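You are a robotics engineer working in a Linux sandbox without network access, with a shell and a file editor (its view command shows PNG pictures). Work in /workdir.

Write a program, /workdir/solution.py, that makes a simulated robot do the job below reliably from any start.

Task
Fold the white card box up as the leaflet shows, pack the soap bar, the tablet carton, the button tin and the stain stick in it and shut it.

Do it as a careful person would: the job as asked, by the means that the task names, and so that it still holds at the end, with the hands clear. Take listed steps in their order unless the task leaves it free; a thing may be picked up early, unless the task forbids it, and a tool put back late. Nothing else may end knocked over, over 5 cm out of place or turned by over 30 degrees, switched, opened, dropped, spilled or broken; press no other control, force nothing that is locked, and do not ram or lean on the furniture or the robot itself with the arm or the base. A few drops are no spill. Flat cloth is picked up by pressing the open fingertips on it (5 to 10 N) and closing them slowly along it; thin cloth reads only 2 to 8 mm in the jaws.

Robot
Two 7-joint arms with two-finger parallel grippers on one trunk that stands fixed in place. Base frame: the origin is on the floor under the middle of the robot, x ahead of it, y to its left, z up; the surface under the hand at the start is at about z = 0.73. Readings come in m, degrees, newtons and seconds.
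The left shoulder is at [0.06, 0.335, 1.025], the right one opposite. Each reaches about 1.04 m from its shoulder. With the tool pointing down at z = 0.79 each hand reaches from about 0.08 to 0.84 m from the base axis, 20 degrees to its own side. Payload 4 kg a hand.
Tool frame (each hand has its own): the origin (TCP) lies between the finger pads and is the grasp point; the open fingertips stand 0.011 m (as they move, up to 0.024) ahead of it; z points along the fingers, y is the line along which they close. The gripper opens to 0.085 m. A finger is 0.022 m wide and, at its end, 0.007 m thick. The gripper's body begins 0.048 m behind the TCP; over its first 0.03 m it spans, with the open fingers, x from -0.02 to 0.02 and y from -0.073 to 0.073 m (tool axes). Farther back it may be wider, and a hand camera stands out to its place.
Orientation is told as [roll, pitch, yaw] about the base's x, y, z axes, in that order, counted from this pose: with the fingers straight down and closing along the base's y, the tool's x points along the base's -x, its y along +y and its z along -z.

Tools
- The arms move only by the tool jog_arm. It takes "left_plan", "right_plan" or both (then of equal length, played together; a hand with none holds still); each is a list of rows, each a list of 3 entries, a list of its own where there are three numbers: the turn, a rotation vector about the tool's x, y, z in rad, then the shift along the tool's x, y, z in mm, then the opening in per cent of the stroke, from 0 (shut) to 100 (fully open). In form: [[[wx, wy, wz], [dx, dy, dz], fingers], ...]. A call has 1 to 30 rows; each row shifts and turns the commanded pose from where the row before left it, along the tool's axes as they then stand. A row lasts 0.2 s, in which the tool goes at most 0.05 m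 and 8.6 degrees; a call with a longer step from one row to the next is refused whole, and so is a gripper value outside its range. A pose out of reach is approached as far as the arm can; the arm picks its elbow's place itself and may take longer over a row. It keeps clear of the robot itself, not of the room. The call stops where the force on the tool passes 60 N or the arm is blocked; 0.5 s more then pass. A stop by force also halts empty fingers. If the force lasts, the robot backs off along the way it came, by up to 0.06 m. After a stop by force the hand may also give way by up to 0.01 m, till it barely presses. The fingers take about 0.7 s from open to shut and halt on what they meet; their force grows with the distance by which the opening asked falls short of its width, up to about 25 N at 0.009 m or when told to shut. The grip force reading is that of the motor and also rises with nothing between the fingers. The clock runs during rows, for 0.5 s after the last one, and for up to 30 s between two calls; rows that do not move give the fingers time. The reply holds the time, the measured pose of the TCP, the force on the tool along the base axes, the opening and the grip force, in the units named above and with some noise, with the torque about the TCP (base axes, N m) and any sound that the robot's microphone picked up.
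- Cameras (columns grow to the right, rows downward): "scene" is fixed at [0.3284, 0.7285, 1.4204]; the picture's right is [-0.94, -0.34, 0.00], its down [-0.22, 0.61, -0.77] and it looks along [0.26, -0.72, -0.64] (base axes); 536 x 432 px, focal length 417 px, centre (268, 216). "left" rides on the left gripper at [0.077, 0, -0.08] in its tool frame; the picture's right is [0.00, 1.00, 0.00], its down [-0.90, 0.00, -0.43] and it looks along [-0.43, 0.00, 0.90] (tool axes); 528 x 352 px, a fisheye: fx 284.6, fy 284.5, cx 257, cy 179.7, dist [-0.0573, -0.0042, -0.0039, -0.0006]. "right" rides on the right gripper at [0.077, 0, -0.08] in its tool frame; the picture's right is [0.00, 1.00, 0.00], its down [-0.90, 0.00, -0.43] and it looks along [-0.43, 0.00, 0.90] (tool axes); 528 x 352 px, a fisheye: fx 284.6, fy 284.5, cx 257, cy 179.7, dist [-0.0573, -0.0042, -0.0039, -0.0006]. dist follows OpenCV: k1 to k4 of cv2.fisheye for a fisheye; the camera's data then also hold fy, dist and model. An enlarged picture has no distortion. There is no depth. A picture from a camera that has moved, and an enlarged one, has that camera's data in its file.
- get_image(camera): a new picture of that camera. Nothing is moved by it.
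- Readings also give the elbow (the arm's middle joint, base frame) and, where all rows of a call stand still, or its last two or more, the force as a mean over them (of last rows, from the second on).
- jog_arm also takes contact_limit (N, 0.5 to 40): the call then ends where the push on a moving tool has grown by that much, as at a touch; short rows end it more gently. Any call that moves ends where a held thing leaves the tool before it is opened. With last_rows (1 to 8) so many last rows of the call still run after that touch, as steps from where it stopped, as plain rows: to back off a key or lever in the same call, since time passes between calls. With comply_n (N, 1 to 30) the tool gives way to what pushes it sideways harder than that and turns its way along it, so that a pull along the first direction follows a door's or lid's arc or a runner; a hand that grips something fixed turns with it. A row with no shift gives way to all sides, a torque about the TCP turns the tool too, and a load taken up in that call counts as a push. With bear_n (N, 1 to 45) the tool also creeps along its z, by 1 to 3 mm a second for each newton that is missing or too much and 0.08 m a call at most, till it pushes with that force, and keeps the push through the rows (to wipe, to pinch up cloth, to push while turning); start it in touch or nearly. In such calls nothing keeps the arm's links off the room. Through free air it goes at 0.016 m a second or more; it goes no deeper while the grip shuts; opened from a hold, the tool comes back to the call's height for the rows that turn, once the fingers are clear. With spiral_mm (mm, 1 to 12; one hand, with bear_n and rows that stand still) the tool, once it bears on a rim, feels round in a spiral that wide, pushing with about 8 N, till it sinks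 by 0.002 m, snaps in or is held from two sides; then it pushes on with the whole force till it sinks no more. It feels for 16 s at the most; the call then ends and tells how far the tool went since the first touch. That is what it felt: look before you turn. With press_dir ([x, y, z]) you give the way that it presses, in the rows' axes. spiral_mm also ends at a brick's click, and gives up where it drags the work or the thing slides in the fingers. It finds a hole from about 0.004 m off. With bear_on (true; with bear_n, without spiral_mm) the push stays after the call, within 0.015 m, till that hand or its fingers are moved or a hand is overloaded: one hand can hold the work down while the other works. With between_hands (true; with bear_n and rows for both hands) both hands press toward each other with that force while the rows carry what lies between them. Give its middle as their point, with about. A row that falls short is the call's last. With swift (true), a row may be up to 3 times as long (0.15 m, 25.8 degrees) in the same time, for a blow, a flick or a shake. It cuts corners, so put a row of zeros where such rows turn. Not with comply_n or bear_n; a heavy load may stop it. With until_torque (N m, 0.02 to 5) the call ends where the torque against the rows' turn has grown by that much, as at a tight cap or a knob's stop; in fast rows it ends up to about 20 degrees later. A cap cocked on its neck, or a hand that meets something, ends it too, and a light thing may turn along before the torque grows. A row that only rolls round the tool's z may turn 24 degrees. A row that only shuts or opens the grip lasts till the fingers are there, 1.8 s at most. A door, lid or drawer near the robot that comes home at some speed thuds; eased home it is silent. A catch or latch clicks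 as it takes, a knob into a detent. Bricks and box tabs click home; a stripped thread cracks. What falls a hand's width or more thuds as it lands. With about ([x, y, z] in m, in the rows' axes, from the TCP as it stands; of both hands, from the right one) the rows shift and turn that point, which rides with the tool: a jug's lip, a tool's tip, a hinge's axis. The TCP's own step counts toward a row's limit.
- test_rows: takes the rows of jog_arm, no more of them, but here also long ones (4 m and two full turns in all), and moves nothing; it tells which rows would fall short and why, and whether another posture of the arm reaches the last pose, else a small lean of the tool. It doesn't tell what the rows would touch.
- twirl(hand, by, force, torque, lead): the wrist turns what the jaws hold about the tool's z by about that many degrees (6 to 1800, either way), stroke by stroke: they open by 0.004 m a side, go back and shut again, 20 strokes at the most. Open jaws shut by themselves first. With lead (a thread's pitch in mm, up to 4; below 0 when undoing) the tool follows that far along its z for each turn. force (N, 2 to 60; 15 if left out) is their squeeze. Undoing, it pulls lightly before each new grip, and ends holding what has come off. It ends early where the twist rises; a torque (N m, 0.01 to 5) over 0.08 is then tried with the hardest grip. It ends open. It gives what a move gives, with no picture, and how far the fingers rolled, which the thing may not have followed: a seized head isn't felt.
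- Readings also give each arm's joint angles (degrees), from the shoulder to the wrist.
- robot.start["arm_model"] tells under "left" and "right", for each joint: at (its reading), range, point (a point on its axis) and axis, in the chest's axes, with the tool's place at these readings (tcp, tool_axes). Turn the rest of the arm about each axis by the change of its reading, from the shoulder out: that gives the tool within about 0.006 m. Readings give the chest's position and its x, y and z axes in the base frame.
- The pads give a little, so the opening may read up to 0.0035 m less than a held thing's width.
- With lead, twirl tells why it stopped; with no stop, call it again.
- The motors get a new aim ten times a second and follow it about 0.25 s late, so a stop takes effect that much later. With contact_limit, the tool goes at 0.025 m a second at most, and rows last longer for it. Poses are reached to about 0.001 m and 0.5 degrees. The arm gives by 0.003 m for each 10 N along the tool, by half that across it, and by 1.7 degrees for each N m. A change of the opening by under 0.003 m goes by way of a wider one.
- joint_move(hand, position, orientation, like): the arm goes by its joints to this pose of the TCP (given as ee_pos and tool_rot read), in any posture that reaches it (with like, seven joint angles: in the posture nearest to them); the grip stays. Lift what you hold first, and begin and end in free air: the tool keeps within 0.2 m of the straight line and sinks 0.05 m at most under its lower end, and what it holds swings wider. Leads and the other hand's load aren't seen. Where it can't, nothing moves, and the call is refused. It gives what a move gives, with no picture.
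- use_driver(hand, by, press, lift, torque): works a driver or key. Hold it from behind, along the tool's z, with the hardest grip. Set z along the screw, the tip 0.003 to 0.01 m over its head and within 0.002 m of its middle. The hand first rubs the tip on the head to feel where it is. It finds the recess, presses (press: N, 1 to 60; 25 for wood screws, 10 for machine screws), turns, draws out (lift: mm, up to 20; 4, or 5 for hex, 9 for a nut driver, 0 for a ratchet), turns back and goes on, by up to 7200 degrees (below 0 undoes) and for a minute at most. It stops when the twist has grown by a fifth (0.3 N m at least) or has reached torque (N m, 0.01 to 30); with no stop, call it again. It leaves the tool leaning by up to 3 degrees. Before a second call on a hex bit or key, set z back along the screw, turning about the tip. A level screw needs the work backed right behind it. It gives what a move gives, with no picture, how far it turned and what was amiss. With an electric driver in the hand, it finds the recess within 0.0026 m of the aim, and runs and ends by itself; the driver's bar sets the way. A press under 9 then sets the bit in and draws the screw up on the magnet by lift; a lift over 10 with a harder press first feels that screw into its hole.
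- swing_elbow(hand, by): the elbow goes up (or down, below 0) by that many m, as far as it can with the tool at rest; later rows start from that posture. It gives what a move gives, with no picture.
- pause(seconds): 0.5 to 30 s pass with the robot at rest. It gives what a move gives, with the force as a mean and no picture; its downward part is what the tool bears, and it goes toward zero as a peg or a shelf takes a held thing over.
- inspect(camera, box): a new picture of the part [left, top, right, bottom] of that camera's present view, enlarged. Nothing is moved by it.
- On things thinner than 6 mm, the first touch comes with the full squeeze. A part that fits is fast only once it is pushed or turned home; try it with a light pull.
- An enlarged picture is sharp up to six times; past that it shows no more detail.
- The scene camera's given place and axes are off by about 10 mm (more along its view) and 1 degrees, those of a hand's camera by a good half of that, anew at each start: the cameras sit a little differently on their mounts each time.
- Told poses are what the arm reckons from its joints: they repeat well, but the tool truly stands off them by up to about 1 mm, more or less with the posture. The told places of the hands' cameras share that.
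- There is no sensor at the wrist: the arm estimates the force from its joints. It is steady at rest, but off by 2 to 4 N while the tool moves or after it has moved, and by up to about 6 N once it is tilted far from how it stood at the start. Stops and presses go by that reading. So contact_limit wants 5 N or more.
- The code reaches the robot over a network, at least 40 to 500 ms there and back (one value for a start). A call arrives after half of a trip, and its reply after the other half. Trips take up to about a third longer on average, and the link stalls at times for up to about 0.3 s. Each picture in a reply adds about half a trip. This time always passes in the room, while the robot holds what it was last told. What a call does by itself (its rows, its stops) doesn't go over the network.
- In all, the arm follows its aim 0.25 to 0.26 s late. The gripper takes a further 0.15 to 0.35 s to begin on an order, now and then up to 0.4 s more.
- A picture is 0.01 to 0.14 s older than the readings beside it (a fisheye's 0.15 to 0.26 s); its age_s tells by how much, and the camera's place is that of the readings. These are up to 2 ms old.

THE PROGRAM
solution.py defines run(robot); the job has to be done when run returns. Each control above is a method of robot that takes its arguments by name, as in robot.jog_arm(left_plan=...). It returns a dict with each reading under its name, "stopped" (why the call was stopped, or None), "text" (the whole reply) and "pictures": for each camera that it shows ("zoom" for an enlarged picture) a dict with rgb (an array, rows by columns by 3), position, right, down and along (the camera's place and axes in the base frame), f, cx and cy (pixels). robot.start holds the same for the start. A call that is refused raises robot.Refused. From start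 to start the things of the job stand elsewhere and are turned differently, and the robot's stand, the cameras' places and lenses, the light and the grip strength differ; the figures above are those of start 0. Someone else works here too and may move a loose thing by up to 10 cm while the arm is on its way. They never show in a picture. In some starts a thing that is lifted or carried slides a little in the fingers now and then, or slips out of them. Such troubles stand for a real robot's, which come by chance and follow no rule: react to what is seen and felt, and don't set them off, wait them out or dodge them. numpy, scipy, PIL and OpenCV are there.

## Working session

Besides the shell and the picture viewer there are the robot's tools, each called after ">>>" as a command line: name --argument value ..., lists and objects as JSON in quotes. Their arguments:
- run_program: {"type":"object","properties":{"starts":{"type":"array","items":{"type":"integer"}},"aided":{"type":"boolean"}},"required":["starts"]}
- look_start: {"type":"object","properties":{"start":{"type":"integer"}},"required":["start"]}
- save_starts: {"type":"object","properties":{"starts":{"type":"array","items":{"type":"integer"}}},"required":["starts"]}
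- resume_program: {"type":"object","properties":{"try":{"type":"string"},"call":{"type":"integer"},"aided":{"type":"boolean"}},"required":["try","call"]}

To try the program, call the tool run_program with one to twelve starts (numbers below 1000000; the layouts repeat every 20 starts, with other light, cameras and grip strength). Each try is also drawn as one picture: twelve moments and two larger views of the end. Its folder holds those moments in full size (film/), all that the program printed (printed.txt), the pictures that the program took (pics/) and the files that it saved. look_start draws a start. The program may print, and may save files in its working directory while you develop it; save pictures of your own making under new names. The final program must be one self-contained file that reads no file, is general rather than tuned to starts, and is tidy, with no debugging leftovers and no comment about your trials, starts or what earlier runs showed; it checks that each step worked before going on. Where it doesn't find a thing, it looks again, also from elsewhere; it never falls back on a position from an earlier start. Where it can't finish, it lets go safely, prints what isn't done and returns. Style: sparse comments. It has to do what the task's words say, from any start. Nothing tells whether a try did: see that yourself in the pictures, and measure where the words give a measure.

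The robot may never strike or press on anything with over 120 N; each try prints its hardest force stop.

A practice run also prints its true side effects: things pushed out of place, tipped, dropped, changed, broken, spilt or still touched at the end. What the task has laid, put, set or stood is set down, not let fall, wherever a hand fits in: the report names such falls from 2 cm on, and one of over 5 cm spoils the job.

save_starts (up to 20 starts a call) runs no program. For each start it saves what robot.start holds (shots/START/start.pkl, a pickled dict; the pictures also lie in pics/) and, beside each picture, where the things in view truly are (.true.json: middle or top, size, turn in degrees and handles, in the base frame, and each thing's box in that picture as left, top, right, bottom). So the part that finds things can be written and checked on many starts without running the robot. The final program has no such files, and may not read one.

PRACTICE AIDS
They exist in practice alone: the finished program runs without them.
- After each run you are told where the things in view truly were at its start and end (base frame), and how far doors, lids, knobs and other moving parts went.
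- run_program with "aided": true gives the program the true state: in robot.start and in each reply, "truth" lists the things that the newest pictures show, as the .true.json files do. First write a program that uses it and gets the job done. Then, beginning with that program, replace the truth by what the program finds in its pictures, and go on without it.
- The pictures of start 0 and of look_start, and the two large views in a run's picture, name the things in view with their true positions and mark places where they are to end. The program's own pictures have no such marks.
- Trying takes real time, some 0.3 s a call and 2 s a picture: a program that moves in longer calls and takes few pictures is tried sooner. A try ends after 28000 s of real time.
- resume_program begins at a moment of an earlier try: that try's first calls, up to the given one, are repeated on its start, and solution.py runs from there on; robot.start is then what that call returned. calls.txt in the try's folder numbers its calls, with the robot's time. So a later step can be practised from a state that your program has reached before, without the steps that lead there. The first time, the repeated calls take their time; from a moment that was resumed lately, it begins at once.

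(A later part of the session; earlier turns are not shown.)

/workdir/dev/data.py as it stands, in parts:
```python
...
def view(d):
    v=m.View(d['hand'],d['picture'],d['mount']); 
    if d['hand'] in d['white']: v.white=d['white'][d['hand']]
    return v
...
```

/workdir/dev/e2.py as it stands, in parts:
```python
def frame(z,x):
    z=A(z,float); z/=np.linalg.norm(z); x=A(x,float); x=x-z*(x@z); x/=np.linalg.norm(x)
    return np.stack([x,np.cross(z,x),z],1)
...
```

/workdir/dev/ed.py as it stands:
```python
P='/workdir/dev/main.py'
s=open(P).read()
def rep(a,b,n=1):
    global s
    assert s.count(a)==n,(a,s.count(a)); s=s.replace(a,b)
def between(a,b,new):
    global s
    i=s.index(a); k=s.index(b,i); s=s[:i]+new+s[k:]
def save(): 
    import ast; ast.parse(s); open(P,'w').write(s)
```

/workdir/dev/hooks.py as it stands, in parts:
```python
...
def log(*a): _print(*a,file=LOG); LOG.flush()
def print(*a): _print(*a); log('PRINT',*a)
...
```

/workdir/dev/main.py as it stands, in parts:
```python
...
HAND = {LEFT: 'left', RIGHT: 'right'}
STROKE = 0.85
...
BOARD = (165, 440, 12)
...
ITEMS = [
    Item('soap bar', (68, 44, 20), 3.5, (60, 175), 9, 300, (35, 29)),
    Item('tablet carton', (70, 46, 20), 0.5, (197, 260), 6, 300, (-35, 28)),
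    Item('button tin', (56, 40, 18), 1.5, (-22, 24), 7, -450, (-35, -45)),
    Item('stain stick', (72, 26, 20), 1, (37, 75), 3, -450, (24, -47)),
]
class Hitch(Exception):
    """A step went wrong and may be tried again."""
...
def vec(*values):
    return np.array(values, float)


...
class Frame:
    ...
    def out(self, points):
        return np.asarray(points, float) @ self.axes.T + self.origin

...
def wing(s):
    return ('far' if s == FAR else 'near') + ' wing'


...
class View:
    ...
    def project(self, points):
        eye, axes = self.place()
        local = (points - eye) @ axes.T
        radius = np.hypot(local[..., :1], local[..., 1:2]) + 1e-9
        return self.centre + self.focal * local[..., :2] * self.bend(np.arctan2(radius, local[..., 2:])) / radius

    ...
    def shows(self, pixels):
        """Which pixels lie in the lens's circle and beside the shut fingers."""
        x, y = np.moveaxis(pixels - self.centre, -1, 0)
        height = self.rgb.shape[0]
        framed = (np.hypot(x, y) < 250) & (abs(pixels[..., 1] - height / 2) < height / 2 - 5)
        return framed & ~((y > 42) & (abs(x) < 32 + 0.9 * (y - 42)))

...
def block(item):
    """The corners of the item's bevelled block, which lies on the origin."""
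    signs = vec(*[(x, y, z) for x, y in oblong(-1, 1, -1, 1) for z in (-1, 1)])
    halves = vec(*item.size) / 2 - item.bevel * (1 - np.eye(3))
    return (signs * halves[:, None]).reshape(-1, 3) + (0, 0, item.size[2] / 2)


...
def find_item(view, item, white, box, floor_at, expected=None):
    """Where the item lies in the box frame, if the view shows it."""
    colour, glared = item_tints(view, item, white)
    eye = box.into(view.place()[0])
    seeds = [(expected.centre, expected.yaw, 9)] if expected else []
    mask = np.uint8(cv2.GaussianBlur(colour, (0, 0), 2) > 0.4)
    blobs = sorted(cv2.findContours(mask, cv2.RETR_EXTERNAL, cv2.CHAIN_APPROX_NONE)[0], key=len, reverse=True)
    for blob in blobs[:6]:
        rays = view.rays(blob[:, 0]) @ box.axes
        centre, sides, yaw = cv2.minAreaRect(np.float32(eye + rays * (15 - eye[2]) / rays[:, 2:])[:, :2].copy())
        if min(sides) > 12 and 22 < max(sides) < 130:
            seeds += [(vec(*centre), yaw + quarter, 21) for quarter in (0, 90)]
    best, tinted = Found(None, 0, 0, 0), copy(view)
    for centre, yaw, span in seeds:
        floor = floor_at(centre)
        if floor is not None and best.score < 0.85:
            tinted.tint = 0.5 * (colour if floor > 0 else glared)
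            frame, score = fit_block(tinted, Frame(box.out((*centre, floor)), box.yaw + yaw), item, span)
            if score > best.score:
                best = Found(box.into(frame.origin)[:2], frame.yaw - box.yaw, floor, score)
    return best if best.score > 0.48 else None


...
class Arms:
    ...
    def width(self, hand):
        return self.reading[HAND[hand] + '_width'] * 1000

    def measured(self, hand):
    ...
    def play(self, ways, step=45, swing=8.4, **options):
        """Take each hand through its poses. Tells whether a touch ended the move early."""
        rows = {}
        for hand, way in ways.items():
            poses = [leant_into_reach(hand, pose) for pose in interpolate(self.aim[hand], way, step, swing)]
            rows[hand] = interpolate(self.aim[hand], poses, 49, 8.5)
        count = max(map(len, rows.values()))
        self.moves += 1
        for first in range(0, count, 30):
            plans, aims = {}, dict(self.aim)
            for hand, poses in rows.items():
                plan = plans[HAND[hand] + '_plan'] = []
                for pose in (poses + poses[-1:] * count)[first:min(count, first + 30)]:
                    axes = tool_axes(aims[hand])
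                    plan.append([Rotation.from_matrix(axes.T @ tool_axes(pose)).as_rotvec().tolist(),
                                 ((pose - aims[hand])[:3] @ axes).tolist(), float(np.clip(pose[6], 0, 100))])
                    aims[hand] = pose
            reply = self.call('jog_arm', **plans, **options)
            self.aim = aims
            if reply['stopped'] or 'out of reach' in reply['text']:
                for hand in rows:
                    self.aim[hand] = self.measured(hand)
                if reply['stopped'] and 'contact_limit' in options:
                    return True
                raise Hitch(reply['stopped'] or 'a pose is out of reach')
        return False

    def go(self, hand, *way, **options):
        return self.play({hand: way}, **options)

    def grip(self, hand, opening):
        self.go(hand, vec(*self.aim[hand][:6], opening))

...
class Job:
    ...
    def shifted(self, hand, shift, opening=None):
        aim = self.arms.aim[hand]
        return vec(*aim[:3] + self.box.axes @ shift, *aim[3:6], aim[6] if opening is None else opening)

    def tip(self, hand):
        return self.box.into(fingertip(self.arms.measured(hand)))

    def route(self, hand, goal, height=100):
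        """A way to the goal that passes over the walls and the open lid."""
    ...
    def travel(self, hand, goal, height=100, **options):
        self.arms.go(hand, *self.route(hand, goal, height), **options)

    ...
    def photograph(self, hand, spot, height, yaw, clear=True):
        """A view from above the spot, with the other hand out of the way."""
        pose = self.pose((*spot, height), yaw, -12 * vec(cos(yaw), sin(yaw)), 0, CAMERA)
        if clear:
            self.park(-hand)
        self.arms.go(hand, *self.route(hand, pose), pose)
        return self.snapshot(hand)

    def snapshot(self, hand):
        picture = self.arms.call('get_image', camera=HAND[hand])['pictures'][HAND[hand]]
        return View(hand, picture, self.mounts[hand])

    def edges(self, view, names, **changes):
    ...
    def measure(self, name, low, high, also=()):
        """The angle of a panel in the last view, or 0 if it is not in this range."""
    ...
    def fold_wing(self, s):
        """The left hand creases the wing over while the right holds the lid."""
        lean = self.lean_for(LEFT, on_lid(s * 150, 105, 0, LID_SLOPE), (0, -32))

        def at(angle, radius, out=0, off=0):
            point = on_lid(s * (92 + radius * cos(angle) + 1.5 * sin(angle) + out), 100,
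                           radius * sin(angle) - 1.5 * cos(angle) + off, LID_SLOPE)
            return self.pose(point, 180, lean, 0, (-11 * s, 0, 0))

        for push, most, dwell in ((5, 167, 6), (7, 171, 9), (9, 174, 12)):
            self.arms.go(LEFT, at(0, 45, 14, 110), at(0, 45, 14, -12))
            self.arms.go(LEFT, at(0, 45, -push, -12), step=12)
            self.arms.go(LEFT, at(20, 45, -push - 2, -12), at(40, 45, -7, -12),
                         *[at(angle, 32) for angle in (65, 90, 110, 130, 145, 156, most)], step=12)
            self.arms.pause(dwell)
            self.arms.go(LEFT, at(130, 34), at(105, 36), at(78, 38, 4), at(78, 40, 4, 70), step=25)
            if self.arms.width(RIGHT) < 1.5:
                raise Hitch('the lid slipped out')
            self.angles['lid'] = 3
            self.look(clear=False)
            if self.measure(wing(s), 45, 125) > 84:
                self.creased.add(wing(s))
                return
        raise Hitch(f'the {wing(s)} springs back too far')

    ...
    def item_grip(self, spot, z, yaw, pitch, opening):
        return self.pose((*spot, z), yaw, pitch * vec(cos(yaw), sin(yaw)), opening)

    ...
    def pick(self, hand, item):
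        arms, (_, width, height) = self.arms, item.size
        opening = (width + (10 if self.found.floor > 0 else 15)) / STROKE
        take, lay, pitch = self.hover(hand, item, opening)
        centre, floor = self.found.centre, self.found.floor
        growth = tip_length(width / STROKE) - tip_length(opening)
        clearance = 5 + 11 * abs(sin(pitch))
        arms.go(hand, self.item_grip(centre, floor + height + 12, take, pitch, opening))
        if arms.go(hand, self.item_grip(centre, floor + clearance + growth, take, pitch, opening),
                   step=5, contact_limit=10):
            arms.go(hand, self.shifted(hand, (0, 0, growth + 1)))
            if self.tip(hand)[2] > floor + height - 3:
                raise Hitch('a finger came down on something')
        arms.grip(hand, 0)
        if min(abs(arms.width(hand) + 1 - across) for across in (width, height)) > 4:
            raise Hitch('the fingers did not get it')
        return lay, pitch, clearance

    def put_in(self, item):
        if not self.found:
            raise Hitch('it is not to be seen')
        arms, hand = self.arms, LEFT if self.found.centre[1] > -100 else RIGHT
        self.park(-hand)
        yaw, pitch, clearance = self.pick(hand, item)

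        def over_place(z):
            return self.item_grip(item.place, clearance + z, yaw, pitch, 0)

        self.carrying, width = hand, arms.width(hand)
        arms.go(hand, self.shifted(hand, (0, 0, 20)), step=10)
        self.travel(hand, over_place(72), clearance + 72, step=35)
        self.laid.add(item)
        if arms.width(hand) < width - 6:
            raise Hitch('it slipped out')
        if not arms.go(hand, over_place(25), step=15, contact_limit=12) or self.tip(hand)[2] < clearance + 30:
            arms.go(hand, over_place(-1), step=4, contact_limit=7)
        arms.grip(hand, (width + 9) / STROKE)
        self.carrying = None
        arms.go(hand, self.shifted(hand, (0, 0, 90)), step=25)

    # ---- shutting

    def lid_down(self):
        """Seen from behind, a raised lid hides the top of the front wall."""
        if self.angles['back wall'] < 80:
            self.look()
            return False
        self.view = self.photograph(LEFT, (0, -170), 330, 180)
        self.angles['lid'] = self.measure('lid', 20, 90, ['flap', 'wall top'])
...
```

```bash
cd /workdir && sed -n '/STEP packing the button/,$p' runs/019_start216/log.txt | grep -v "photograph" | cut -c1-190; grep -A8 "STEP folding the lid" runs/019_start216/log.txt | head -1; grep "  [nf]w [0-9]" runs/019_start*/log.txt | awk '{printf "%s %s %s/%s; ", substr($1,15,3),$2,$3,$6}'
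```

```text
STEP packing the button tin #216
     #217 travel l[-29.5 301.8 169.8] e[0.5 2.0 -0.2] F[-0.4 0.8 0.0] w0.0 wt=85 iw=94 flap=63
     button tin [122.0 -529.5] yaw -3 floor -6 score 0.67 err [2.1 -2.3 -4.0]
     #220 hover r[122.4 -529.7 66.5] e[0.4 -0.2 1.5] F[0.1 -1.0 1.6] w55.5 wt=85 iw=94 flap=63
     button tin [119.0 -529.1] yaw 2 floor -6 score 0.77 err [-0.9 -1.9 0.5]
     #222 pick r[119.1 -529.1 25.9] e[0.2 0.1 1.9] F[0.7 -0.5 0.6] w55.5 wt=85 iw=94 flap=63
     #223 pick r[118.8 -529.4 3.4] e[-0.1 -0.2 1.8] F[0.3 -0.7 0.8] w55.5 wt=85 iw=94 flap=63
     #224 grip r[119.0 -529.4 -0.8] e[0.1 -0.1 2.0] F[0.4 -0.6 0.8] w43.5 wt=85 iw=94 flap=63
PRINT packing the button tin: the fingers did not get it
     #225 withdraw l[-28.8 301.1 199.2] e[1.2 1.2 -0.7] F[-0.5 0.6 0.0] w0.0 wt=85 iw=94 flap=63
     #226 grip r[119.2 -529.3 4.6] e[0.2 -0.1 2.0] F[0.1 -0.3 0.9] w59.7 wt=85 iw=94 flap=63
     #227 withdraw r[119.4 -528.7 115.2] e[0.4 0.4 2.6] F[0.8 -2.8 -0.7] w59.7 wt=85 iw=94 flap=63
     #228 travel r[-30.1 -409.3 172.9] e[-0.0 0.8 2.9] F[1.2 -1.6 0.9] w0.0 wt=85 iw=94 bw=32 flap=63
  #230 t=466 look sup 0.95 moved [0.3 0.4 0.1] err [2.9 0.7 0.3 0.1] wt=85 iw=94 flap=63
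     #231 travel l[-29.8 301.3 168.3] e[0.1 1.4 -1.7] F[0.0 -0.8 0.4] w0.0 wt=85 iw=94 flap=63
     button tin [120.6 -531.8] yaw -0 floor -6 score 0.70 err [2.1 -2.0 -1.4]
     #234 hover r[120.8 -532.1 87.4] e[0.2 -0.2 2.4] F[0.9 -2.2 1.0] w55.2 wt=85 iw=94 flap=63
     button tin [118.5 -530.6] yaw 2 floor -6 score 0.76 err [-0.1 -0.7 0.7]
     #236 pick r[118.9 -530.3 26.8] e[0.5 0.3 2.8] F[0.8 -0.4 -0.3] w55.5 wt=85 iw=94 flap=63
     #237 pick r[118.8 -530.9 4.0] e[0.4 -0.3 2.4] F[0.8 -0.8 0.0] w55.2 wt=85 iw=94 flap=63
     #238 grip r[119.0 -531.1 -0.1] e[0.6 -0.5 2.7] F[0.8 -0.6 0.3] w43.5 wt=85 iw=94 flap=63
PRINT packing the button tin: the fingers did not get it
     #239 withdraw l[-29.1 301.1 200.2] e[0.7 1.2 -1.1] F[0.9 0.6 -0.1] w0.0 wt=85 iw=94 flap=63
     #240 grip r[119.0 -531.2 5.3] e[0.6 -0.6 2.7] F[0.4 -0.9 0.3] w59.1 wt=85 iw=94 flap=63
     #241 withdraw r[119.1 -530.5 115.3] e[0.7 0.1 2.7] F[0.8 -1.5 0.2] w59.1 wt=85 iw=94 flap=63
     #242 travel r[-30.3 -410.0 171.8] e[-0.3 0.2 1.8] F[1.1 -1.7 -0.2] w0.0 wt=85 iw=94 bw=32 flap=63
  #244 t=489 look sup 0.97 moved [-0.4 -1.3 0.0] err [2.5 -0.6 0.3 0.1] wt=85 iw=94 flap=63
     #245 travel l[-28.8 300.7 169.7] e[1.1 0.8 -0.3] F[0.0 -0.2 -0.6] w0.0 wt=85 iw=94 flap=63
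     button tin [120.8 -531.2] yaw -0 floor -6 score 0.77 err [2.0 -1.6 -2.1]
     #248 hover r[121.3 -531.0 107.3] e[0.5 0.2 2.3] F[1.2 -1.0 -0.5] w54.9 wt=85 iw=94 flap=63
     button tin [118.2 -530.1] yaw 2 floor -6 score 0.81 err [-0.6 -0.5 -0.3]
     #250 pick r[118.4 -530.0 26.3] e[0.1 0.1 2.3] F[0.1 -1.6 -0.2] w54.9 wt=85 iw=94 flap=63
     #251 pick r[118.5 -529.9 3.8] e[0.2 0.2 2.2] F[-0.2 -1.8 0.2] w54.9 wt=85 iw=94 flap=63
     #252 grip r[118.4 -530.1 -0.2] e[0.1 0.0 2.6] F[-0.6 -2.1 -0.1] w43.5 wt=85 iw=94 flap=63
PRINT packing the button tin: the fingers did not get it
     #253 withdraw l[-29.2 301.8 199.4] e[0.7 1.9 -1.1] F[0.0 0.3 0.4] w0.0 wt=85 iw=94 flap=63
     #254 grip r[118.4 -530.1 5.2] e[0.1 0.0 2.6] F[-0.3 -1.8 -0.1] w59.1 wt=85 iw=94 flap=63
     #255 withdraw r[118.9 -529.5 115.6] e[0.6 0.6 3.0] F[0.0 -1.9 -0.2] w59.1 wt=85 iw=94 flap=63
     #256 travel r[-28.1 -409.6 173.1] e[1.9 0.4 3.1] F[0.0 -0.7 0.6] w0.0 wt=85 iw=94 bw=32 flap=63
  #258 t=515 look sup 0.96 moved [0.0 0.8 -0.0] err [2.5 0.2 0.3 0.1] wt=85 iw=94 flap=63
     #259 travel l[-29.1 301.4 169.5] e[0.9 1.4 -0.5] F[-0.6 1.0 1.2] w0.0 wt=85 iw=94 flap=63
     button tin [121.3 -532.3] yaw -1 floor -6 score 0.84 err [2.0 -2.0 -2.9]
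     #262 hover r[121.9 -532.5 68.5] e[0.6 -0.2 3.5] F[1.1 -2.6 0.2] w55.2 wt=85 iw=94 flap=63
     button tin [119.0 -530.9] yaw 2 floor -6 score 0.80 err [-0.3 -0.6 -0.3]
     #264 pick r[119.2 -530.5 27.6] e[0.3 0.5 3.6] F[0.5 -1.4 0.2] w55.2 wt=85 iw=94 flap=63
     #265 pick r[120.1 -531.0 5.5] e[1.1 -0.0 3.9] F[0.3 -1.3 1.5] w55.2 wt=85 iw=94 flap=63
   !! #266 ['stopped in row 1 (right hand): the force on the tool passed its limit at 60 N (the readings are from after the stop); the commanded pose is now the measured one']
     #266 grip r[120.6 -530.9 6.2] e[0.0 0.0 0.0] F[1.2 -1.5 2.7] w0.0 wt=85 iw=94 flap=63
PRINT packing the button tin: stopped in row 1 (right hand): the force on the tool passed its limit at 60 N (the readings are from after the stop); the commanded pose is now the measured one
     #267 withdraw l[-29.0 301.4 200.6] e[0.9 1.5 0.2] F[-0.8 0.7 0.0] w0.0 wt=85 iw=94 flap=63
     #268 withdraw r[121.0 -531.0 115.5] e[0.3 -0.2 -0.7] F[0.0 -1.3 0.5] w0.0 wt=85 iw=94 flap=63
     #269 travel r[-30.8 -411.0 168.8] e[-0.9 -0.9 -1.2] F[0.7 -2.6 0.9] w0.0 wt=85 iw=94 bw=32 flap=63
  #271 t=538 look sup 0.96 moved [-0.0 -0.5 0.0] err [2.4 -0.3 0.3 0.1] wt=85 iw=94 flap=63
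     #272 travel l[-29.2 301.8 169.3] e[0.8 2.1 -0.7] F[-0.1 0.6 0.2] w0.0 wt=85 iw=94 flap=63
     button tin [123.6 -551.7] yaw 2 floor -12 score 0.95 err [1.3 -1.9 -0.5]
     #275 hover r[123.9 -552.1 84.5] e[0.3 -0.4 -0.5] F[-0.4 -1.4 -0.2] w55.5 wt=85 iw=94 flap=63
     button tin [121.8 -550.3] yaw 2 floor -12 score 0.92 err [-0.5 -0.5 -1.0]
     #277 pick r[122.9 -550.8 17.9] e[1.1 -0.5 -0.1] F[0.3 -0.5 1.5] w55.5 wt=85 iw=94 flap=63
     #278 pick r[122.8 -550.7 -5.4] e[1.0 -0.4 -1.0] F[0.2 -2.1 0.2] w55.5 wt=85 iw=94 flap=63
     #279 grip r[122.6 -551.2 -8.0] e[0.8 -0.9 0.8] F[0.7 -1.3 2.7] w39.9 wt=85 iw=94 flap=63
     #280 put_in r[122.2 -551.5 11.0] e[0.4 -1.2 -0.2] F[-0.6 -1.7 -0.7] w39.9 wt=85 iw=94 flap=63
     #281 travel r[-35.7 -45.1 77.3] e[-0.8 -0.2 0.3] F[-0.1 -0.2 -0.2] w39.9 wt=85 iw=94 bw=32
     #282 put_in r[-36.0 -45.6 30.2] e[-1.1 -0.7 0.2] F[0.3 -0.9 0.3] w39.9 wt=85 iw=94 bw=32
   !! #283 ["stopped in row 7 (right hand): the force on the tool changed by as much as was asked; the commanded pose now lies on the row's line, as far along as the tool got"]
     #283 put_in r[-35.6 -46.2 7.2] e[0.0 0.0 0.0] F[-1.2 -0.9 1.3] w39.9 wt=85 iw=94 bw=32
     #284 grip r[-35.6 -46.2 10.4] e[0.0 0.0 0.0] F[-1.0 -1.0 0.2] w48.9 wt=85 iw=94 bw=32
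     #285 put_in r[-35.6 -46.1 100.8] e[0.0 0.1 0.4] F[-0.3 -1.9 -0.4] w48.9 wt=85 iw=94 bw=32
     #286 travel r[-29.6 -410.4 169.7] e[0.4 -0.4 -0.3] F[0.3 -1.3 0.2] w0.0 wt=85 iw=94 flap=63
  #288 t=574 look sup 0.96 moved [0.4 0.5 -0.0] err [2.9 0.2 0.3 0.0] wt=85 iw=94 flap=63
     button tin [-35.6 -47.8] yaw 90 floor 3 score 0.95 err [1.5 -0.1 -0.2]
STEP packing the stain stick #288
     stain stick [118.0 -468.9] yaw 172 floor 0 score 0.67 err [0.1 -8.6 -6.8]
     #289 travel l[-28.6 301.1 169.9] e[1.3 1.2 -0.1] F[0.1 -0.1 1.2] w0.0 wt=85 iw=94 bw=32 flap=63
     #290 hover r[118.8 -468.3 63.9] e[0.8 0.5 -1.1] F[-0.4 -0.8 0.5] w40.8 wt=85 iw=94 flap=63
     stain stick [116.3 -461.0] yaw 179 floor 0 score 0.97 err [-1.5 -0.7 0.2]
     #292 pick r[118.0 -461.0 32.1] e[1.8 -0.0 0.1] F[-0.5 -1.5 -0.9] w40.8 wt=85 iw=94 flap=63
     #293 pick r[117.5 -460.7 5.6] e[1.3 0.3 -1.0] F[-0.8 -2.1 2.1] w40.8 wt=85 iw=94 flap=63
     #294 grip r[117.5 -460.7 3.9] e[1.3 0.3 -0.8] F[-0.7 -2.0 2.2] w26.1 wt=85 iw=94 flap=63
     #295 put_in r[117.1 -460.4 24.3] e[0.9 0.6 -0.4] F[0.2 -1.8 -1.5] w26.1 wt=85 iw=94 flap=63
     #296 travel r[24.0 -46.5 77.3] e[0.1 0.4 0.3] F[1.1 -2.1 -1.4] w26.1 wt=85 iw=94 bw=32
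   !! #297 ["stopped in row 4 (right hand): the force on the tool changed by as much as was asked; the commanded pose now lies on the row's line, as far along as the tool got"]
     #297 put_in r[23.8 -46.1 44.3] e[0.0 0.0 0.0] F[0.3 -1.4 -1.1] w26.1 wt=85 iw=94 bw=32
     #298 grip r[24.1 -46.9 45.8] e[0.2 -0.8 0.3] F[-0.9 -2.0 0.0] w34.8 wt=85 iw=94 bw=32
     #299 put_in r[24.4 -46.9 136.3] e[0.5 -0.8 0.8] F[0.2 -0.5 -0.2] w34.8 wt=85 iw=94 bw=32
     #300 travel r[-29.5 -410.7 170.4] e[0.5 -0.8 0.4] F[1.0 0.0 -0.2] w0.0 wt=85 iw=94 bw=32 flap=63
  #302 t=602 look sup 0.93 moved [-0.7 -0.1 0.2] err [1.2 0.0 0.3 -0.8] wt=85 iw=94 flap=63
     stain stick [23.5 -51.1] yaw 82 floor 3 score 0.84 err [1.0 0.7 0.6]
STEP shutting the box #302
     #303 lower_lid l[-1.1 77.3 78.1] e[-0.8 1.4 1.6] F[-1.9 0.0 -1.5] w0.0 wt=85 iw=94 flap=63
     #304 lower_lid l[-0.7 77.2 60.1] e[-0.5 1.3 3.6] F[-2.6 -0.1 3.7] w0.0 wt=85 iw=94 flap=63
     #305 push_lid_up r[-0.4 -271.0 62.0] e[-0.5 -0.2 0.2] F[2.0 -1.4 0.9] w0.0 wt=85 iw=94 flap=63
     #306 push_lid_up r[0.0 -99.7 191.2] e[-0.0 -1.3 0.2] F[1.1 -1.7 -0.4] w0.0 wt=85 iw=94 lid=7 flap=63
   !! #307 ["stopped in row 15 (right hand): the force on the tool changed by as much as was asked; the commanded pose now lies on the row's line, as far along as the tool got"]
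     #307 lower_lid r[1.1 -23.4 135.5] e[0.0 0.0 0.0] F[0.6 -4.8 1.7] w0.0 wt=86 iw=94 lid=39 flap=63
     #308 lower_lid r[-1.4 -236.3 120.4] e[-1.5 1.7 0.2] F[1.8 -1.1 0.3] w0.0 wt=86 iw=93 lid=16 flap=63
PRINT shutting the box: a wing caught on a wall
     #309 withdraw l[-1.6 77.6 170.9] e[-1.4 1.7 4.4] F[-2.1 -0.8 -2.6] w0.0 wt=86 iw=93 bw=42 lid=16 flap=63
     #310 withdraw r[-1.4 -237.1 199.2] e[-1.5 0.9 -0.8] F[1.9 -0.9 -0.1] w0.0 wt=86 iw=93 lid=16 flap=63
     #311 travel r[-31.6 -407.9 169.4] e[-1.7 2.0 -0.6] F[0.1 -1.4 0.0] w0.0 wt=86 iw=93 flap=63
  #313 t=632 look sup 0.92 moved [-0.1 0.9 -0.1] err [1.1 0.9 0.3 0.2] wt=86 iw=93 lid=16 flap=63
     #314 lower_lid l[-0.8 77.0 79.9] e[-0.5 1.1 3.4] F[-1.1 0.5 -1.9] w0.0 wt=86 iw=93
     #315 lower_lid l[-0.5 76.8 60.6] e[-0.2 0.8 4.1] F[-1.4 0.4 -1.4] w0.0 wt=86 iw=93
     #316 push_lid_up r[-0.9 -270.0 61.1] e[-0.9 0.8 -0.8] F[1.6 -0.6 0.7] w0.0 wt=86 iw=93 lid=16 flap=63
     #317 push_lid_up r[-0.3 -97.6 191.0] e[-0.3 0.9 0.0] F[2.0 -1.9 -0.3] w0.0 wt=86 iw=93 lid=22 flap=63
   !! #318 ["stopped in row 15 (right hand): the force on the tool changed by as much as was asked; the commanded pose now lies on the row's line, as far along as the tool got"]
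     #318 lower_lid r[0.5 -21.3 137.4] e[0.0 0.0 0.0] F[0.1 -3.9 2.6] w0.0 wt=86 iw=93 lid=39 flap=63
     #319 lower_lid r[-1.8 -236.0 119.9] e[-1.8 2.0 -0.3] F[1.3 -0.6 1.4] w0.0 wt=86 iw=93 lid=17 flap=63
PRINT shutting the box: a wing caught on a wall
     #320 withdraw l[-1.7 77.8 170.9] e[-1.4 1.8 4.5] F[-0.3 -0.4 -3.5] w0.0 wt=86 iw=93 bw=43 lid=17 flap=63
     #321 withdraw r[-1.6 -236.4 200.0] e[-1.6 1.6 -0.2] F[1.9 -0.7 0.2] w0.0 wt=86 iw=93 lid=17 flap=63
     #322 travel r[-32.4 -407.8 170.8] e[-2.1 2.2 0.8] F[-1.0 -1.1 1.2] w0.0 wt=86 iw=93 flap=63
  #324 t=664 look sup 0.94 moved [-0.5 0.2 -0.1] err [0.6 0.2 0.3 0.1] wt=86 iw=93 bw=43 lid=17 flap=63
     #325 lower_lid l[-0.7 77.1 80.9] e[-0.5 1.2 4.4] F[-1.7 -0.4 -1.3] w0.0 wt=86 iw=93
     #326 lower_lid l[-0.8 76.9 61.0] e[-0.6 1.0 4.5] F[-1.2 0.4 -0.4] w0.0 wt=86 iw=93
     #327 push_lid_up r[-2.7 -268.7 61.4] e[-2.7 2.3 -0.4] F[0.8 -0.4 0.4] w0.0 wt=86 iw=93 lid=17 flap=63
     #328 push_lid_up r[-1.8 -97.6 190.1] e[-1.7 0.9 -0.9] F[1.5 -2.1 -0.7] w0.0 wt=86 iw=93 lid=23 flap=63
   !! #329 ["stopped in row 15 (right hand): the force on the tool changed by as much as was asked; the commanded pose now lies on the row's line, as far along as the tool got"]
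     #329 lower_lid r[-0.7 -21.1 136.1] e[0.0 0.0 0.0] F[1.5 -2.5 1.1] w0.0 wt=86 iw=93 lid=39 flap=63
     #330 lower_lid r[-1.0 -236.0 121.5] e[-1.1 2.0 1.4] F[2.2 -0.7 0.6] w0.0 wt=86 iw=93 lid=18 flap=63
PRINT shutting the box: a wing caught on a wall
     #331 withdraw l[-1.8 77.7 171.0] e[-1.6 1.8 4.6] F[-2.3 0.0 -2.0] w0.0 wt=86 iw=93 bw=44 lid=18 flap=63
     #332 withdraw r[-1.0 -236.3 200.6] e[-1.1 1.7 2.1] F[2.1 -1.2 0.0] w0.0 wt=86 iw=93 lid=18 flap=63
     #333 travel r[-31.4 -407.1 172.4] e[-1.3 3.0 2.4] F[0.2 0.0 -0.5] w0.0 wt=86 iw=93 flap=63
  #335 t=696 look sup 0.94 moved [0.0 2.2 -0.1] err [0.6 0.4 0.3 -0.1] wt=86 iw=93 bw=44 lid=18 flap=63
     #336 withdraw l[-56.7 -25.1 267.1] e[-3.0 2.6 4.9] F[-1.4 0.8 0.6] w0.0 wt=86 iw=93 bw=44 lid=18 flap=63
     #337 withdraw r[-30.2 -409.9 200.3] e[-1.1 2.5 2.9] F[0.3 -0.7 -0.5] w0.0 wt=86 iw=93 bw=44 lid=18 flap=63
PRINT Stopped: shutting the box did not work. Not done: shutting the box.
STEP folding the lid, its wings and its flap #142
200 fw 92/92; 200 nw 91/93; 203 fw 92/93; 203 nw 91/93; 204 fw 94/94; 204 nw 86/92; 207 fw 91/93; 207 nw 90/93; 208 fw 93/92; 208 nw 90/93; 211 fw 93/92; 211 nw 92/94; 212 fw 93/94; 212 nw 89/91; 214 fw 91/91; 214 nw 88/91; 216 fw 88/88; 216 nw 88/91; 217 fw 97/98; 217 nw 92/94; 
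```

```bash
cd /workdir && for s in 216 217 212 214; do echo == $s; grep  "fold_wing" runs/019_start$s/log.txt | sed -n '3p;7p' | cut -c1-150;  grep -A3 "fold_wing" runs/019_start$s/log.txt | grep " look " | cut -c1-150; done; cat > dev/t_drift.py <<'E'
import re,glob,sys,numpy as np
for run in sorted(glob.glob(sys.argv[1])):
    L=[];R=[]
    for l in open(run+'/log.txt'):
        g=re.match(r'\s+#(\d+) (photograph|travel) (l|r)\[.*?\] e\[(.*?)\]',l)
        if g: (L if g[3]=='l' else R).append((int(g[1]),*map(float,g[4].split())))
    for n,v in (('L',L),('R',R)):
        v=np.array(v); print(run[-3:],n,' '.join('%4.1f'%np.linalg.norm(v[(v[:,0]>=a)&(v[:,0]<a+30),1:].mean(0)) if ((v[:,0]>=a)&(v[:,0]<a+30)).any() else '   .' for a in range(0,270,30)),end='   ')
    print()
E
python3 dev/t_drift.py 'runs/019_*'; grep "photograph l" runs/019_start216/log.txt | awk '{print $1,$6,$7,$8}' | tr '\n' ' '; grep '!!' runs/019_start216/log.txt | cut -c1-60 | tr '\n' ' '
```

```text
== 216
     #159 fold_wing l[74.0 -165.6 134.0] e[1.7 3.9 3.6] F[-0.3 4.5 3.2] w0.0 bw=51 lid=4 fw=148
     #166 fold_wing l[-72.5 -166.5 132.6] e[-0.4 3.0 2.2] F[-2.5 4.2 1.0] w0.0 bw=53 lid=2 flap=-1 nw=154
  #163 t=333 look sup 0.85 moved [-2.4 3.9 -0.2] err [2.5 3.3 0.3 -0.3] wt=84 bw=51 lid=2
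  #170 t=351 look sup 0.86 moved [-0.4 -1.6 -0.1] err [2.1 1.7 0.3 -0.4] wt=84 bw=51 lid=2
== 217
     #150 fold_wing l[74.5 -167.8 130.8] e[2.0 1.6 0.4] F[3.2 1.3 0.3] w0.0 bw=50 lid=4 nsbe=94 fw=164 fsbe=94
     #157 fold_wing l[-72.2 -169.4 130.0] e[-0.2 -0.0 -0.4] F[-2.6 1.7 0.5] w0.0 bw=51 lid=3 nw=158 nsbe=94 fw=98 fsbe=94
  #154 t=342 look sup 0.96 moved [0.5 4.9 0.6] err [-0.1 1.5 0.2 -0.4] bw=51 lid=2 nsbe=94 fw=98 fsbe=94
  #161 t=360 look sup 0.93 moved [0.7 -0.6 -0.1] err [0.6 0.9 0.2 0.5] bw=51 lid=2 nw=94 nsbe=94 fw=98 fsbe=94
== 212
     #154 fold_wing l[74.9 -166.5 132.4] e[2.4 3.1 2.0] F[2.9 3.9 0.9] w0.0 bw=50 lid=4 fw=158
     #161 fold_wing l[-71.1 -167.2 131.0] e[0.9 2.3 0.6] F[-0.9 5.3 2.8] w0.0 bw=51 lid=4 nw=154 fw=94
  #158 t=316 look sup 0.93 moved [-2.3 4.4 0.6] err [-0.9 1.5 -0.1 0.5] bw=51 lid=2 fw=94
  #165 t=333 look sup 0.91 moved [4.0 -0.7 -0.4] err [0.2 1.9 -0.1 0.1] bw=51 lid=2 fw=94
== 214
     #160 fold_wing l[73.4 -166.3 133.6] e[1.1 3.1 3.2] F[2.2 2.3 3.7] w0.0 bw=48 lid=6 fw=152 fsbe=94
     #167 fold_wing l[-71.4 -166.7 131.2] e[0.7 2.7 0.8] F[-0.7 4.1 1.3] w0.0 bw=48 lid=6 nw=153 fsbe=94
  #164 t=394 look sup 0.95 moved [-2.6 3.2 0.1] err [1.4 1.3 -0.3 -0.5] wt=87 bw=51 lid=2 fsbe=94
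  #171 t=413 look sup 0.94 moved [4.8 0.1 -0.6] err [1.2 1.5 -0.3 -0.2] wt=87 bw=51 lid=3 fsbe=94
200 L  0.4  0.4  0.3  0.6  1.1  0.9  0.8  0.6  1.5   200 R  0.9  1.0  1.7  2.6  0.8    .  1.3  1.8  2.4   
203 L  0.7  1.1  1.1  1.7  1.9  1.3  1.4  1.3  1.7   203 R  1.0  1.4  1.3  1.7  0.9    .  0.5  2.1  1.3   
204 L  0.5  1.7  2.0  2.3  2.5  2.2  1.4  0.6  0.9   204 R  1.0  1.0  1.3  1.3  1.4    .  1.4  0.7  1.4   
207 L  0.5  1.0  0.5  1.5  1.3  0.9  0.9  1.7  1.6   207 R  0.7  0.7  1.7  1.1  0.5    .  1.1  0.9  0.6   
208 L  0.4  0.3  0.3  1.0  0.9  1.6  0.6  0.8  0.9   208 R  0.6  0.9  1.1  1.6  1.5    .  1.8  1.5  2.2   
211 L  0.9  2.0  0.9  2.2  1.9  1.7  0.7  1.3  4.1   211 R  1.1  2.2  1.9  1.8  1.0    .  0.8  0.9  3.0   
212 L  0.6  0.5  0.5  0.5  0.6  1.5  0.7  0.6  1.0   212 R  1.1  1.1  1.1  2.0  1.2    .  1.8  1.7  1.1   
214 L  0.6  1.3  1.1  0.9  0.7  0.6  0.5  1.0  1.7   214 R  0.8  1.1  1.0  1.7  0.8    .  0.7  0.7  1.3   
216 L  1.0  1.5  1.2  1.2  1.6  1.9  1.8  1.7  1.6   216 R  1.3  0.8  1.0  1.0  1.4    .  2.9  2.4  2.0   
217 L  0.8  1.5  2.5  2.3  2.5  2.6  1.2  1.4  2.3   217 R  0.8  1.2  2.1  1.3  2.0  1.9  1.7  1.0  1.8   
#2 e[0.2 0.3 -0.5] #5 e[-0.3 -0.3 -0.2] #7 e[0.6 0.1 0.1] #17 e[-0.3 1.4 -0.1] #19 e[-0.4 1.9 0.1] #23 e[-0.7 2.0 1.0] #27 e[0.1 1.5 -0.3] #31 e[-0.1 2.4 0.8] #43 e[-0.2 1.2 0.6] #53 e[-0.6 1.5 0.1] #65 e[-0.0 1.6 0.8] #114 e[-0.5 0.5 1.1] #139 e[-0.4 0.4 1.7] #143 e[-1.4 0.2 2.1] #162 e[-0.0 1.9 0.4] #169 e[-1.1 2.2 0.6] #189 e[-1.1 1.3 0.4] #202 e[-1.0 2.1 0.4] #215 e[-0.0 1.4 0.7] #229 e[-0.8 1.4 -0.0] #243 e[-1.3 1.6 -0.6] #257 e[-1.0 2.7 0.6] #270 e[-1.8 2.3 1.0] #287 e[-2.7 3.0 2.3] #301 e[-3.2 3.1 1.0] #312 e[-3.5 2.7 5.2] #323 e[-3.0 2.2 5.2] #334 e[-3.1 2.3 5.3]    !! #10 ["stopped in row 9 (left hand): the force on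 the t    !! #142 ['heard: click, click']    !! #266 ['stopped in row 1 (right hand): the force on the    !! #283 ["stopped in row 7 (right hand): the force on the    !! #297 ["stopped in row 4 (right hand): the force on the    !! #307 ["stopped in row 15 (right hand): the force on th    !! #318 ["stopped in row 15 (right hand): the force on th    !! #329 ["stopped in row 15 (right hand): the force on th 
```

```bash
cd /workdir && cat > /tmp/e1.py <<'E'
import sys; sys.path.insert(0,'/workdir/dev')
from ed import *
rep("(-35, -45))","(-41, -42))"); rep("(24, -47))","(14, -45))"); rep("300, (35, 29))","300, (36, 30))")
rep('''                for hand in rows:
                    self.aim[hand] = self.measured(hand)
''','''                self.aim = {hand: self.measured(hand) for hand in HAND}
''')
rep('''    def grip(self, hand, opening):
''','''    def recentre(self, hand):
        """Take up the drift between the aim and the readings of a hand at rest in free air."""
        self.aim[hand] = vec(*(0.3 * self.aim[hand] + 0.7 * self.measured(hand))[:3], *self.aim[hand][3:])

    def grip(self, hand, opening):
''')
rep('''        self.arms.go(hand, *self.route(hand, pose), pose)
        return self.snapshot(hand)
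''','''        self.arms.go(hand, *self.route(hand, pose), pose)
        if clear:
            self.arms.recentre(-hand)
        return self.snapshot(hand)
''')
rep('''['pictures'][HAND[hand]]
''','''['pictures'][HAND[hand]]
        self.arms.recentre(hand)
''')
rep("for push, most, dwell in ((5, 167, 6), (7, 171, 9), (9, 174, 12)):","for push, most, dwell, enough in ((5, 174, 6, 90), (7, 179, 9, 88), (9, 183, 12, 85)):")
rep("(65, 90, 110, 130, 145, 156, most)","(65, 90, 110, 130, 145, 160, most)")
rep("self.measure(wing(s), 45, 125) > 84:","self.measure(wing(s), 45, 125) >= enough:")
rep('''            if score > best.score:
''','''            if not expected:
                score *= view.shows(view.project(frame.out(block(item)))).mean()
            if score > best.score:
''')
rep('''        if arms.go(hand, self.item_grip(centre, floor + clearance + growth, take, pitch, opening),
''','''        lowest = floor if floor >= 0 else -BOARD[2]
        if arms.go(hand, self.item_grip(centre, lowest + clearance + growth, take, pitch, opening),
''')
rep("if min(abs(arms.width(hand) + 1 - across) for across in (width, height)) > 4:","if not any(-5 < arms.width(hand) - across < 7 for across in (width, height)):")
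between("        def over_place(z):","    # ---- shutting",'''        self.carrying, width, place = hand, arms.width(hand), vec(*item.place)
        arms.go(hand, self.shifted(hand, (0, 0, 20)), step=10)
        for _ in range(4):
            self.travel(hand, self.item_grip(place, clearance + 72, yaw, pitch, 0), clearance + 72, step=35)
            self.laid.add(item)
            if arms.width(hand) < min(width, item.size[1]) - 6:
                raise Hitch('it slipped out')
            arms.go(hand, self.item_grip(place, clearance - 1, yaw, pitch, 0), step=5, contact_limit=8)
            short = self.tip(hand)[2] - clearance
            if short < 10:
                break
            # Stopped high up it is on a wall, lower down on its neighbour.
            place += np.sign(place) * ((-5, -6) if short > 28 else (0, 5))
        arms.grip(hand, (arms.width(hand) + 9) / STROKE)
        self.carrying = None
        arms.go(hand, self.shifted(hand, (0, 0, 90)), step=25)

''')
rep('''        yaw, pitch, clearance = self.pick(hand, item)

''','''        yaw, pitch, clearance = self.pick(hand, item)
''')
save()
E
python3 /tmp/e1.py; OMP_NUM_THREADS=1 python3 dev/t_cal.py 'runs/019_*' | tail -12;  OMP_NUM_THREADS=1 python3 dev/t_item.py 'runs/019_*' | tail -40; grep -h "  lid [0-9]" runs/019*/log.txt | tr '\n' ';'; grep -h "  bw [0-9]" runs/019*/log.txt | tr '\n' ';'; grep -h PRINT runs/019*/log.txt | sort | uniq -c
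```

```text
200:003 True 0.82 [-0. -5.] err [-0.4 -0.4  0.3  0.2] sup [0.95 0.97 0.97 0.91 0.96 0.95] board [0.2 0.1] -0.3 [0.0, 0.0, 0.0, 0.0, 0.0, 0.0] 1.9s
203:003 True 0.82 [ 0. -0.] err [-0.3 -0.9  0.   0.3] sup [0.94 0.92 0.96 0.85 0.95 0.93] board [-0.  -1.2] -0.6 [0.0, 0.0, 0.0, 0.0, 0.0, 0.0] 1.8s
204:003 True 0.44 [2. 9.] err [ 0.   0.8 -0.3  0.1] sup [0.92 0.95 0.98 0.93 0.93 0.95] board [-0.1  0.1] -0.0 [0.0, 0.0, 0.0, 0.0, 0.0, 0.0] 1.8s
207:004 True 0.42 [ 4. -9.] err [-1.2 -0.1  0.   0.2] sup [0.96 0.97 0.98 0.93 0.96 0.95] board [-0.5  0.2] 0.5 [0.0, 0.0, 0.0, 0.0, 0.0, 0.0] 1.9s
208:003 True 0.88 [ 1. -5.] err [1.4 0.5 0.3 0. ] sup [0.92 0.89 0.97 0.9  0.93 0.94] board [1.6 1.4] -0.0 [0.0, 0.0, 0.0, 0.0, 0.0, 0.0] 1.9s
211:004 True 0.67 [-1.  8.] err [ 0.1  0.  -0.2 -0.1] sup [0.93 0.93 0.96 0.9  0.92 0.92] board [0.9 0.2] -0.2 [0.0, 0.0, 0.0, 0.0, 0.0, 0.0] 2.0s
212:003 True 0.80 [-6. -2.] err [-0.7  0.9 -0.1  0.1] sup [0.93 0.92 0.97 0.91 0.92 0.93] board [-0.8 -0. ] 0.6 [0.0, 0.0, 0.0, 0.0, 0.0, 0.0] 2.2s
214:003 True 0.35 [-7. -1.] err [-0.4  0.4 -0.3 -0.1] sup [0.91 0.92 0.98 0.87 0.88 0.93] board [-0.2 -0.4] 0.0 [0.0, 0.0, 0.0, 0.0, 0.0, 0.0] 2.0s
216:003 True 0.90 [-6. -4.] err [ 1.6 -0.4  0.3 -0.5] sup [0.94 0.95 0.97 0.95 0.93 0.95] board [ 0.8 -0.7] 0.0 [0.0, 0.0, 0.0, 0.0, 0.0, 0.0] 1.9s
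217:003 True 0.73 [-0.  0.] err [-0.5 -0.   0.2  0.1] sup [0.96 0.96 0.98 0.9  0.98 0.95] board [-0.2 -0.6] 0.1 [0.0, 0.0, 0.0, 0.0, 0.0, 0.0] 1.9s
97 time 0.17 max 0.78
204:247 photograph stain stick vis 1.0 [0.54 1.   3.  ] [0.3 2.  2.7]
207:243 photograph stain stick vis 1.0 [0.51 1.   3.  ] [-0.3  0.8  3.1]
211:217 hover button tin vis 0.5 [0.52 1.   0.  ] [-4.8 -9.8 89.1]
('hover', 'button tin') 14 mean [-0.82  0.39  0.1   0.72] sd [1.1  1.76 0.51 0.09] min 0.57
('hover', 'soap bar') 10 mean [-0.21 -0.77 -0.3   0.65] sd [0.87 0.82 0.43 0.1 ] min 0.49
('hover', 'stain stick') 5 mean [-0.35  0.02 -0.2   0.63] sd [0.87 1.31 0.84 0.09] min 0.49
('hover', 'tablet carton') 9 mean [-0.66 -0.28 -0.28  0.63] sd [0.95 1.32 0.32 0.07] min 0.49
('photograph', 'button tin') 9 mean [0.33 0.65 0.09 0.95] sd [0.76 0.79 0.37 0.02] min 0.92
('photograph', 'soap bar') 10 mean [0.35 0.24 0.39 0.98] sd [0.93 0.5  0.32 0.01] min 0.96
('photograph', 'stain stick') 10 mean [1.03 1.14 1.7  0.67] sd [1.12 0.85 0.77 0.1 ] min 0.51
('photograph', 'tablet carton') 10 mean [0.41 0.69 0.8  0.86] sd [1.09 0.66 0.48 0.06] min 0.77
('seek', 'button tin') 8 mean [ 1.27 -1.09 -1.54  0.82] sd [0.83 1.17 1.52 0.09] min 0.67
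('seek', 'stain stick') 1 mean [-0.57  1.86  1.41  0.92] sd [0. 0. 0. 0.] min 0.92
     lid 90 (1.00) true 92;     lid 90 (0.98) true 93;     lid 90 (0.99) true 93;     lid 90 (0.99) true 92;     lid 90 (0.98) true 93;     lid 90 (0.98) true 93;     lid 90 (0.99) true 93;     lid 90 (0.96) true 93;     lid 90 (0.99) true 93;     bw 31 (0.94) true 32?;     bw 31 (0.94) true 51?;     bw 28 (0.86) true 51?;     bw 30 (0.95) true 51?;     bw 30 (0.96) true 52?;     bw 30 (0.94) true 52?;     bw 30 (0.92) true 51?;     bw 31 (0.93) true 51?;     bw 30 (0.92) true 51?;     bw 31 (0.95) true 51?;      1 PRINT Stopped: shutting the box did not work. Not done: shutting the box.
      9 PRINT The box is folded, packed and shut.
      1 PRINT packing the button tin: stopped in row 1 (right hand): the force on the tool passed its limit at 60 N (the readings are from after the stop); the commanded pose is now the measured one
      3 PRINT packing the button tin: the fingers did not get it
      3 PRINT shutting the box: a wing caught on a wall
```

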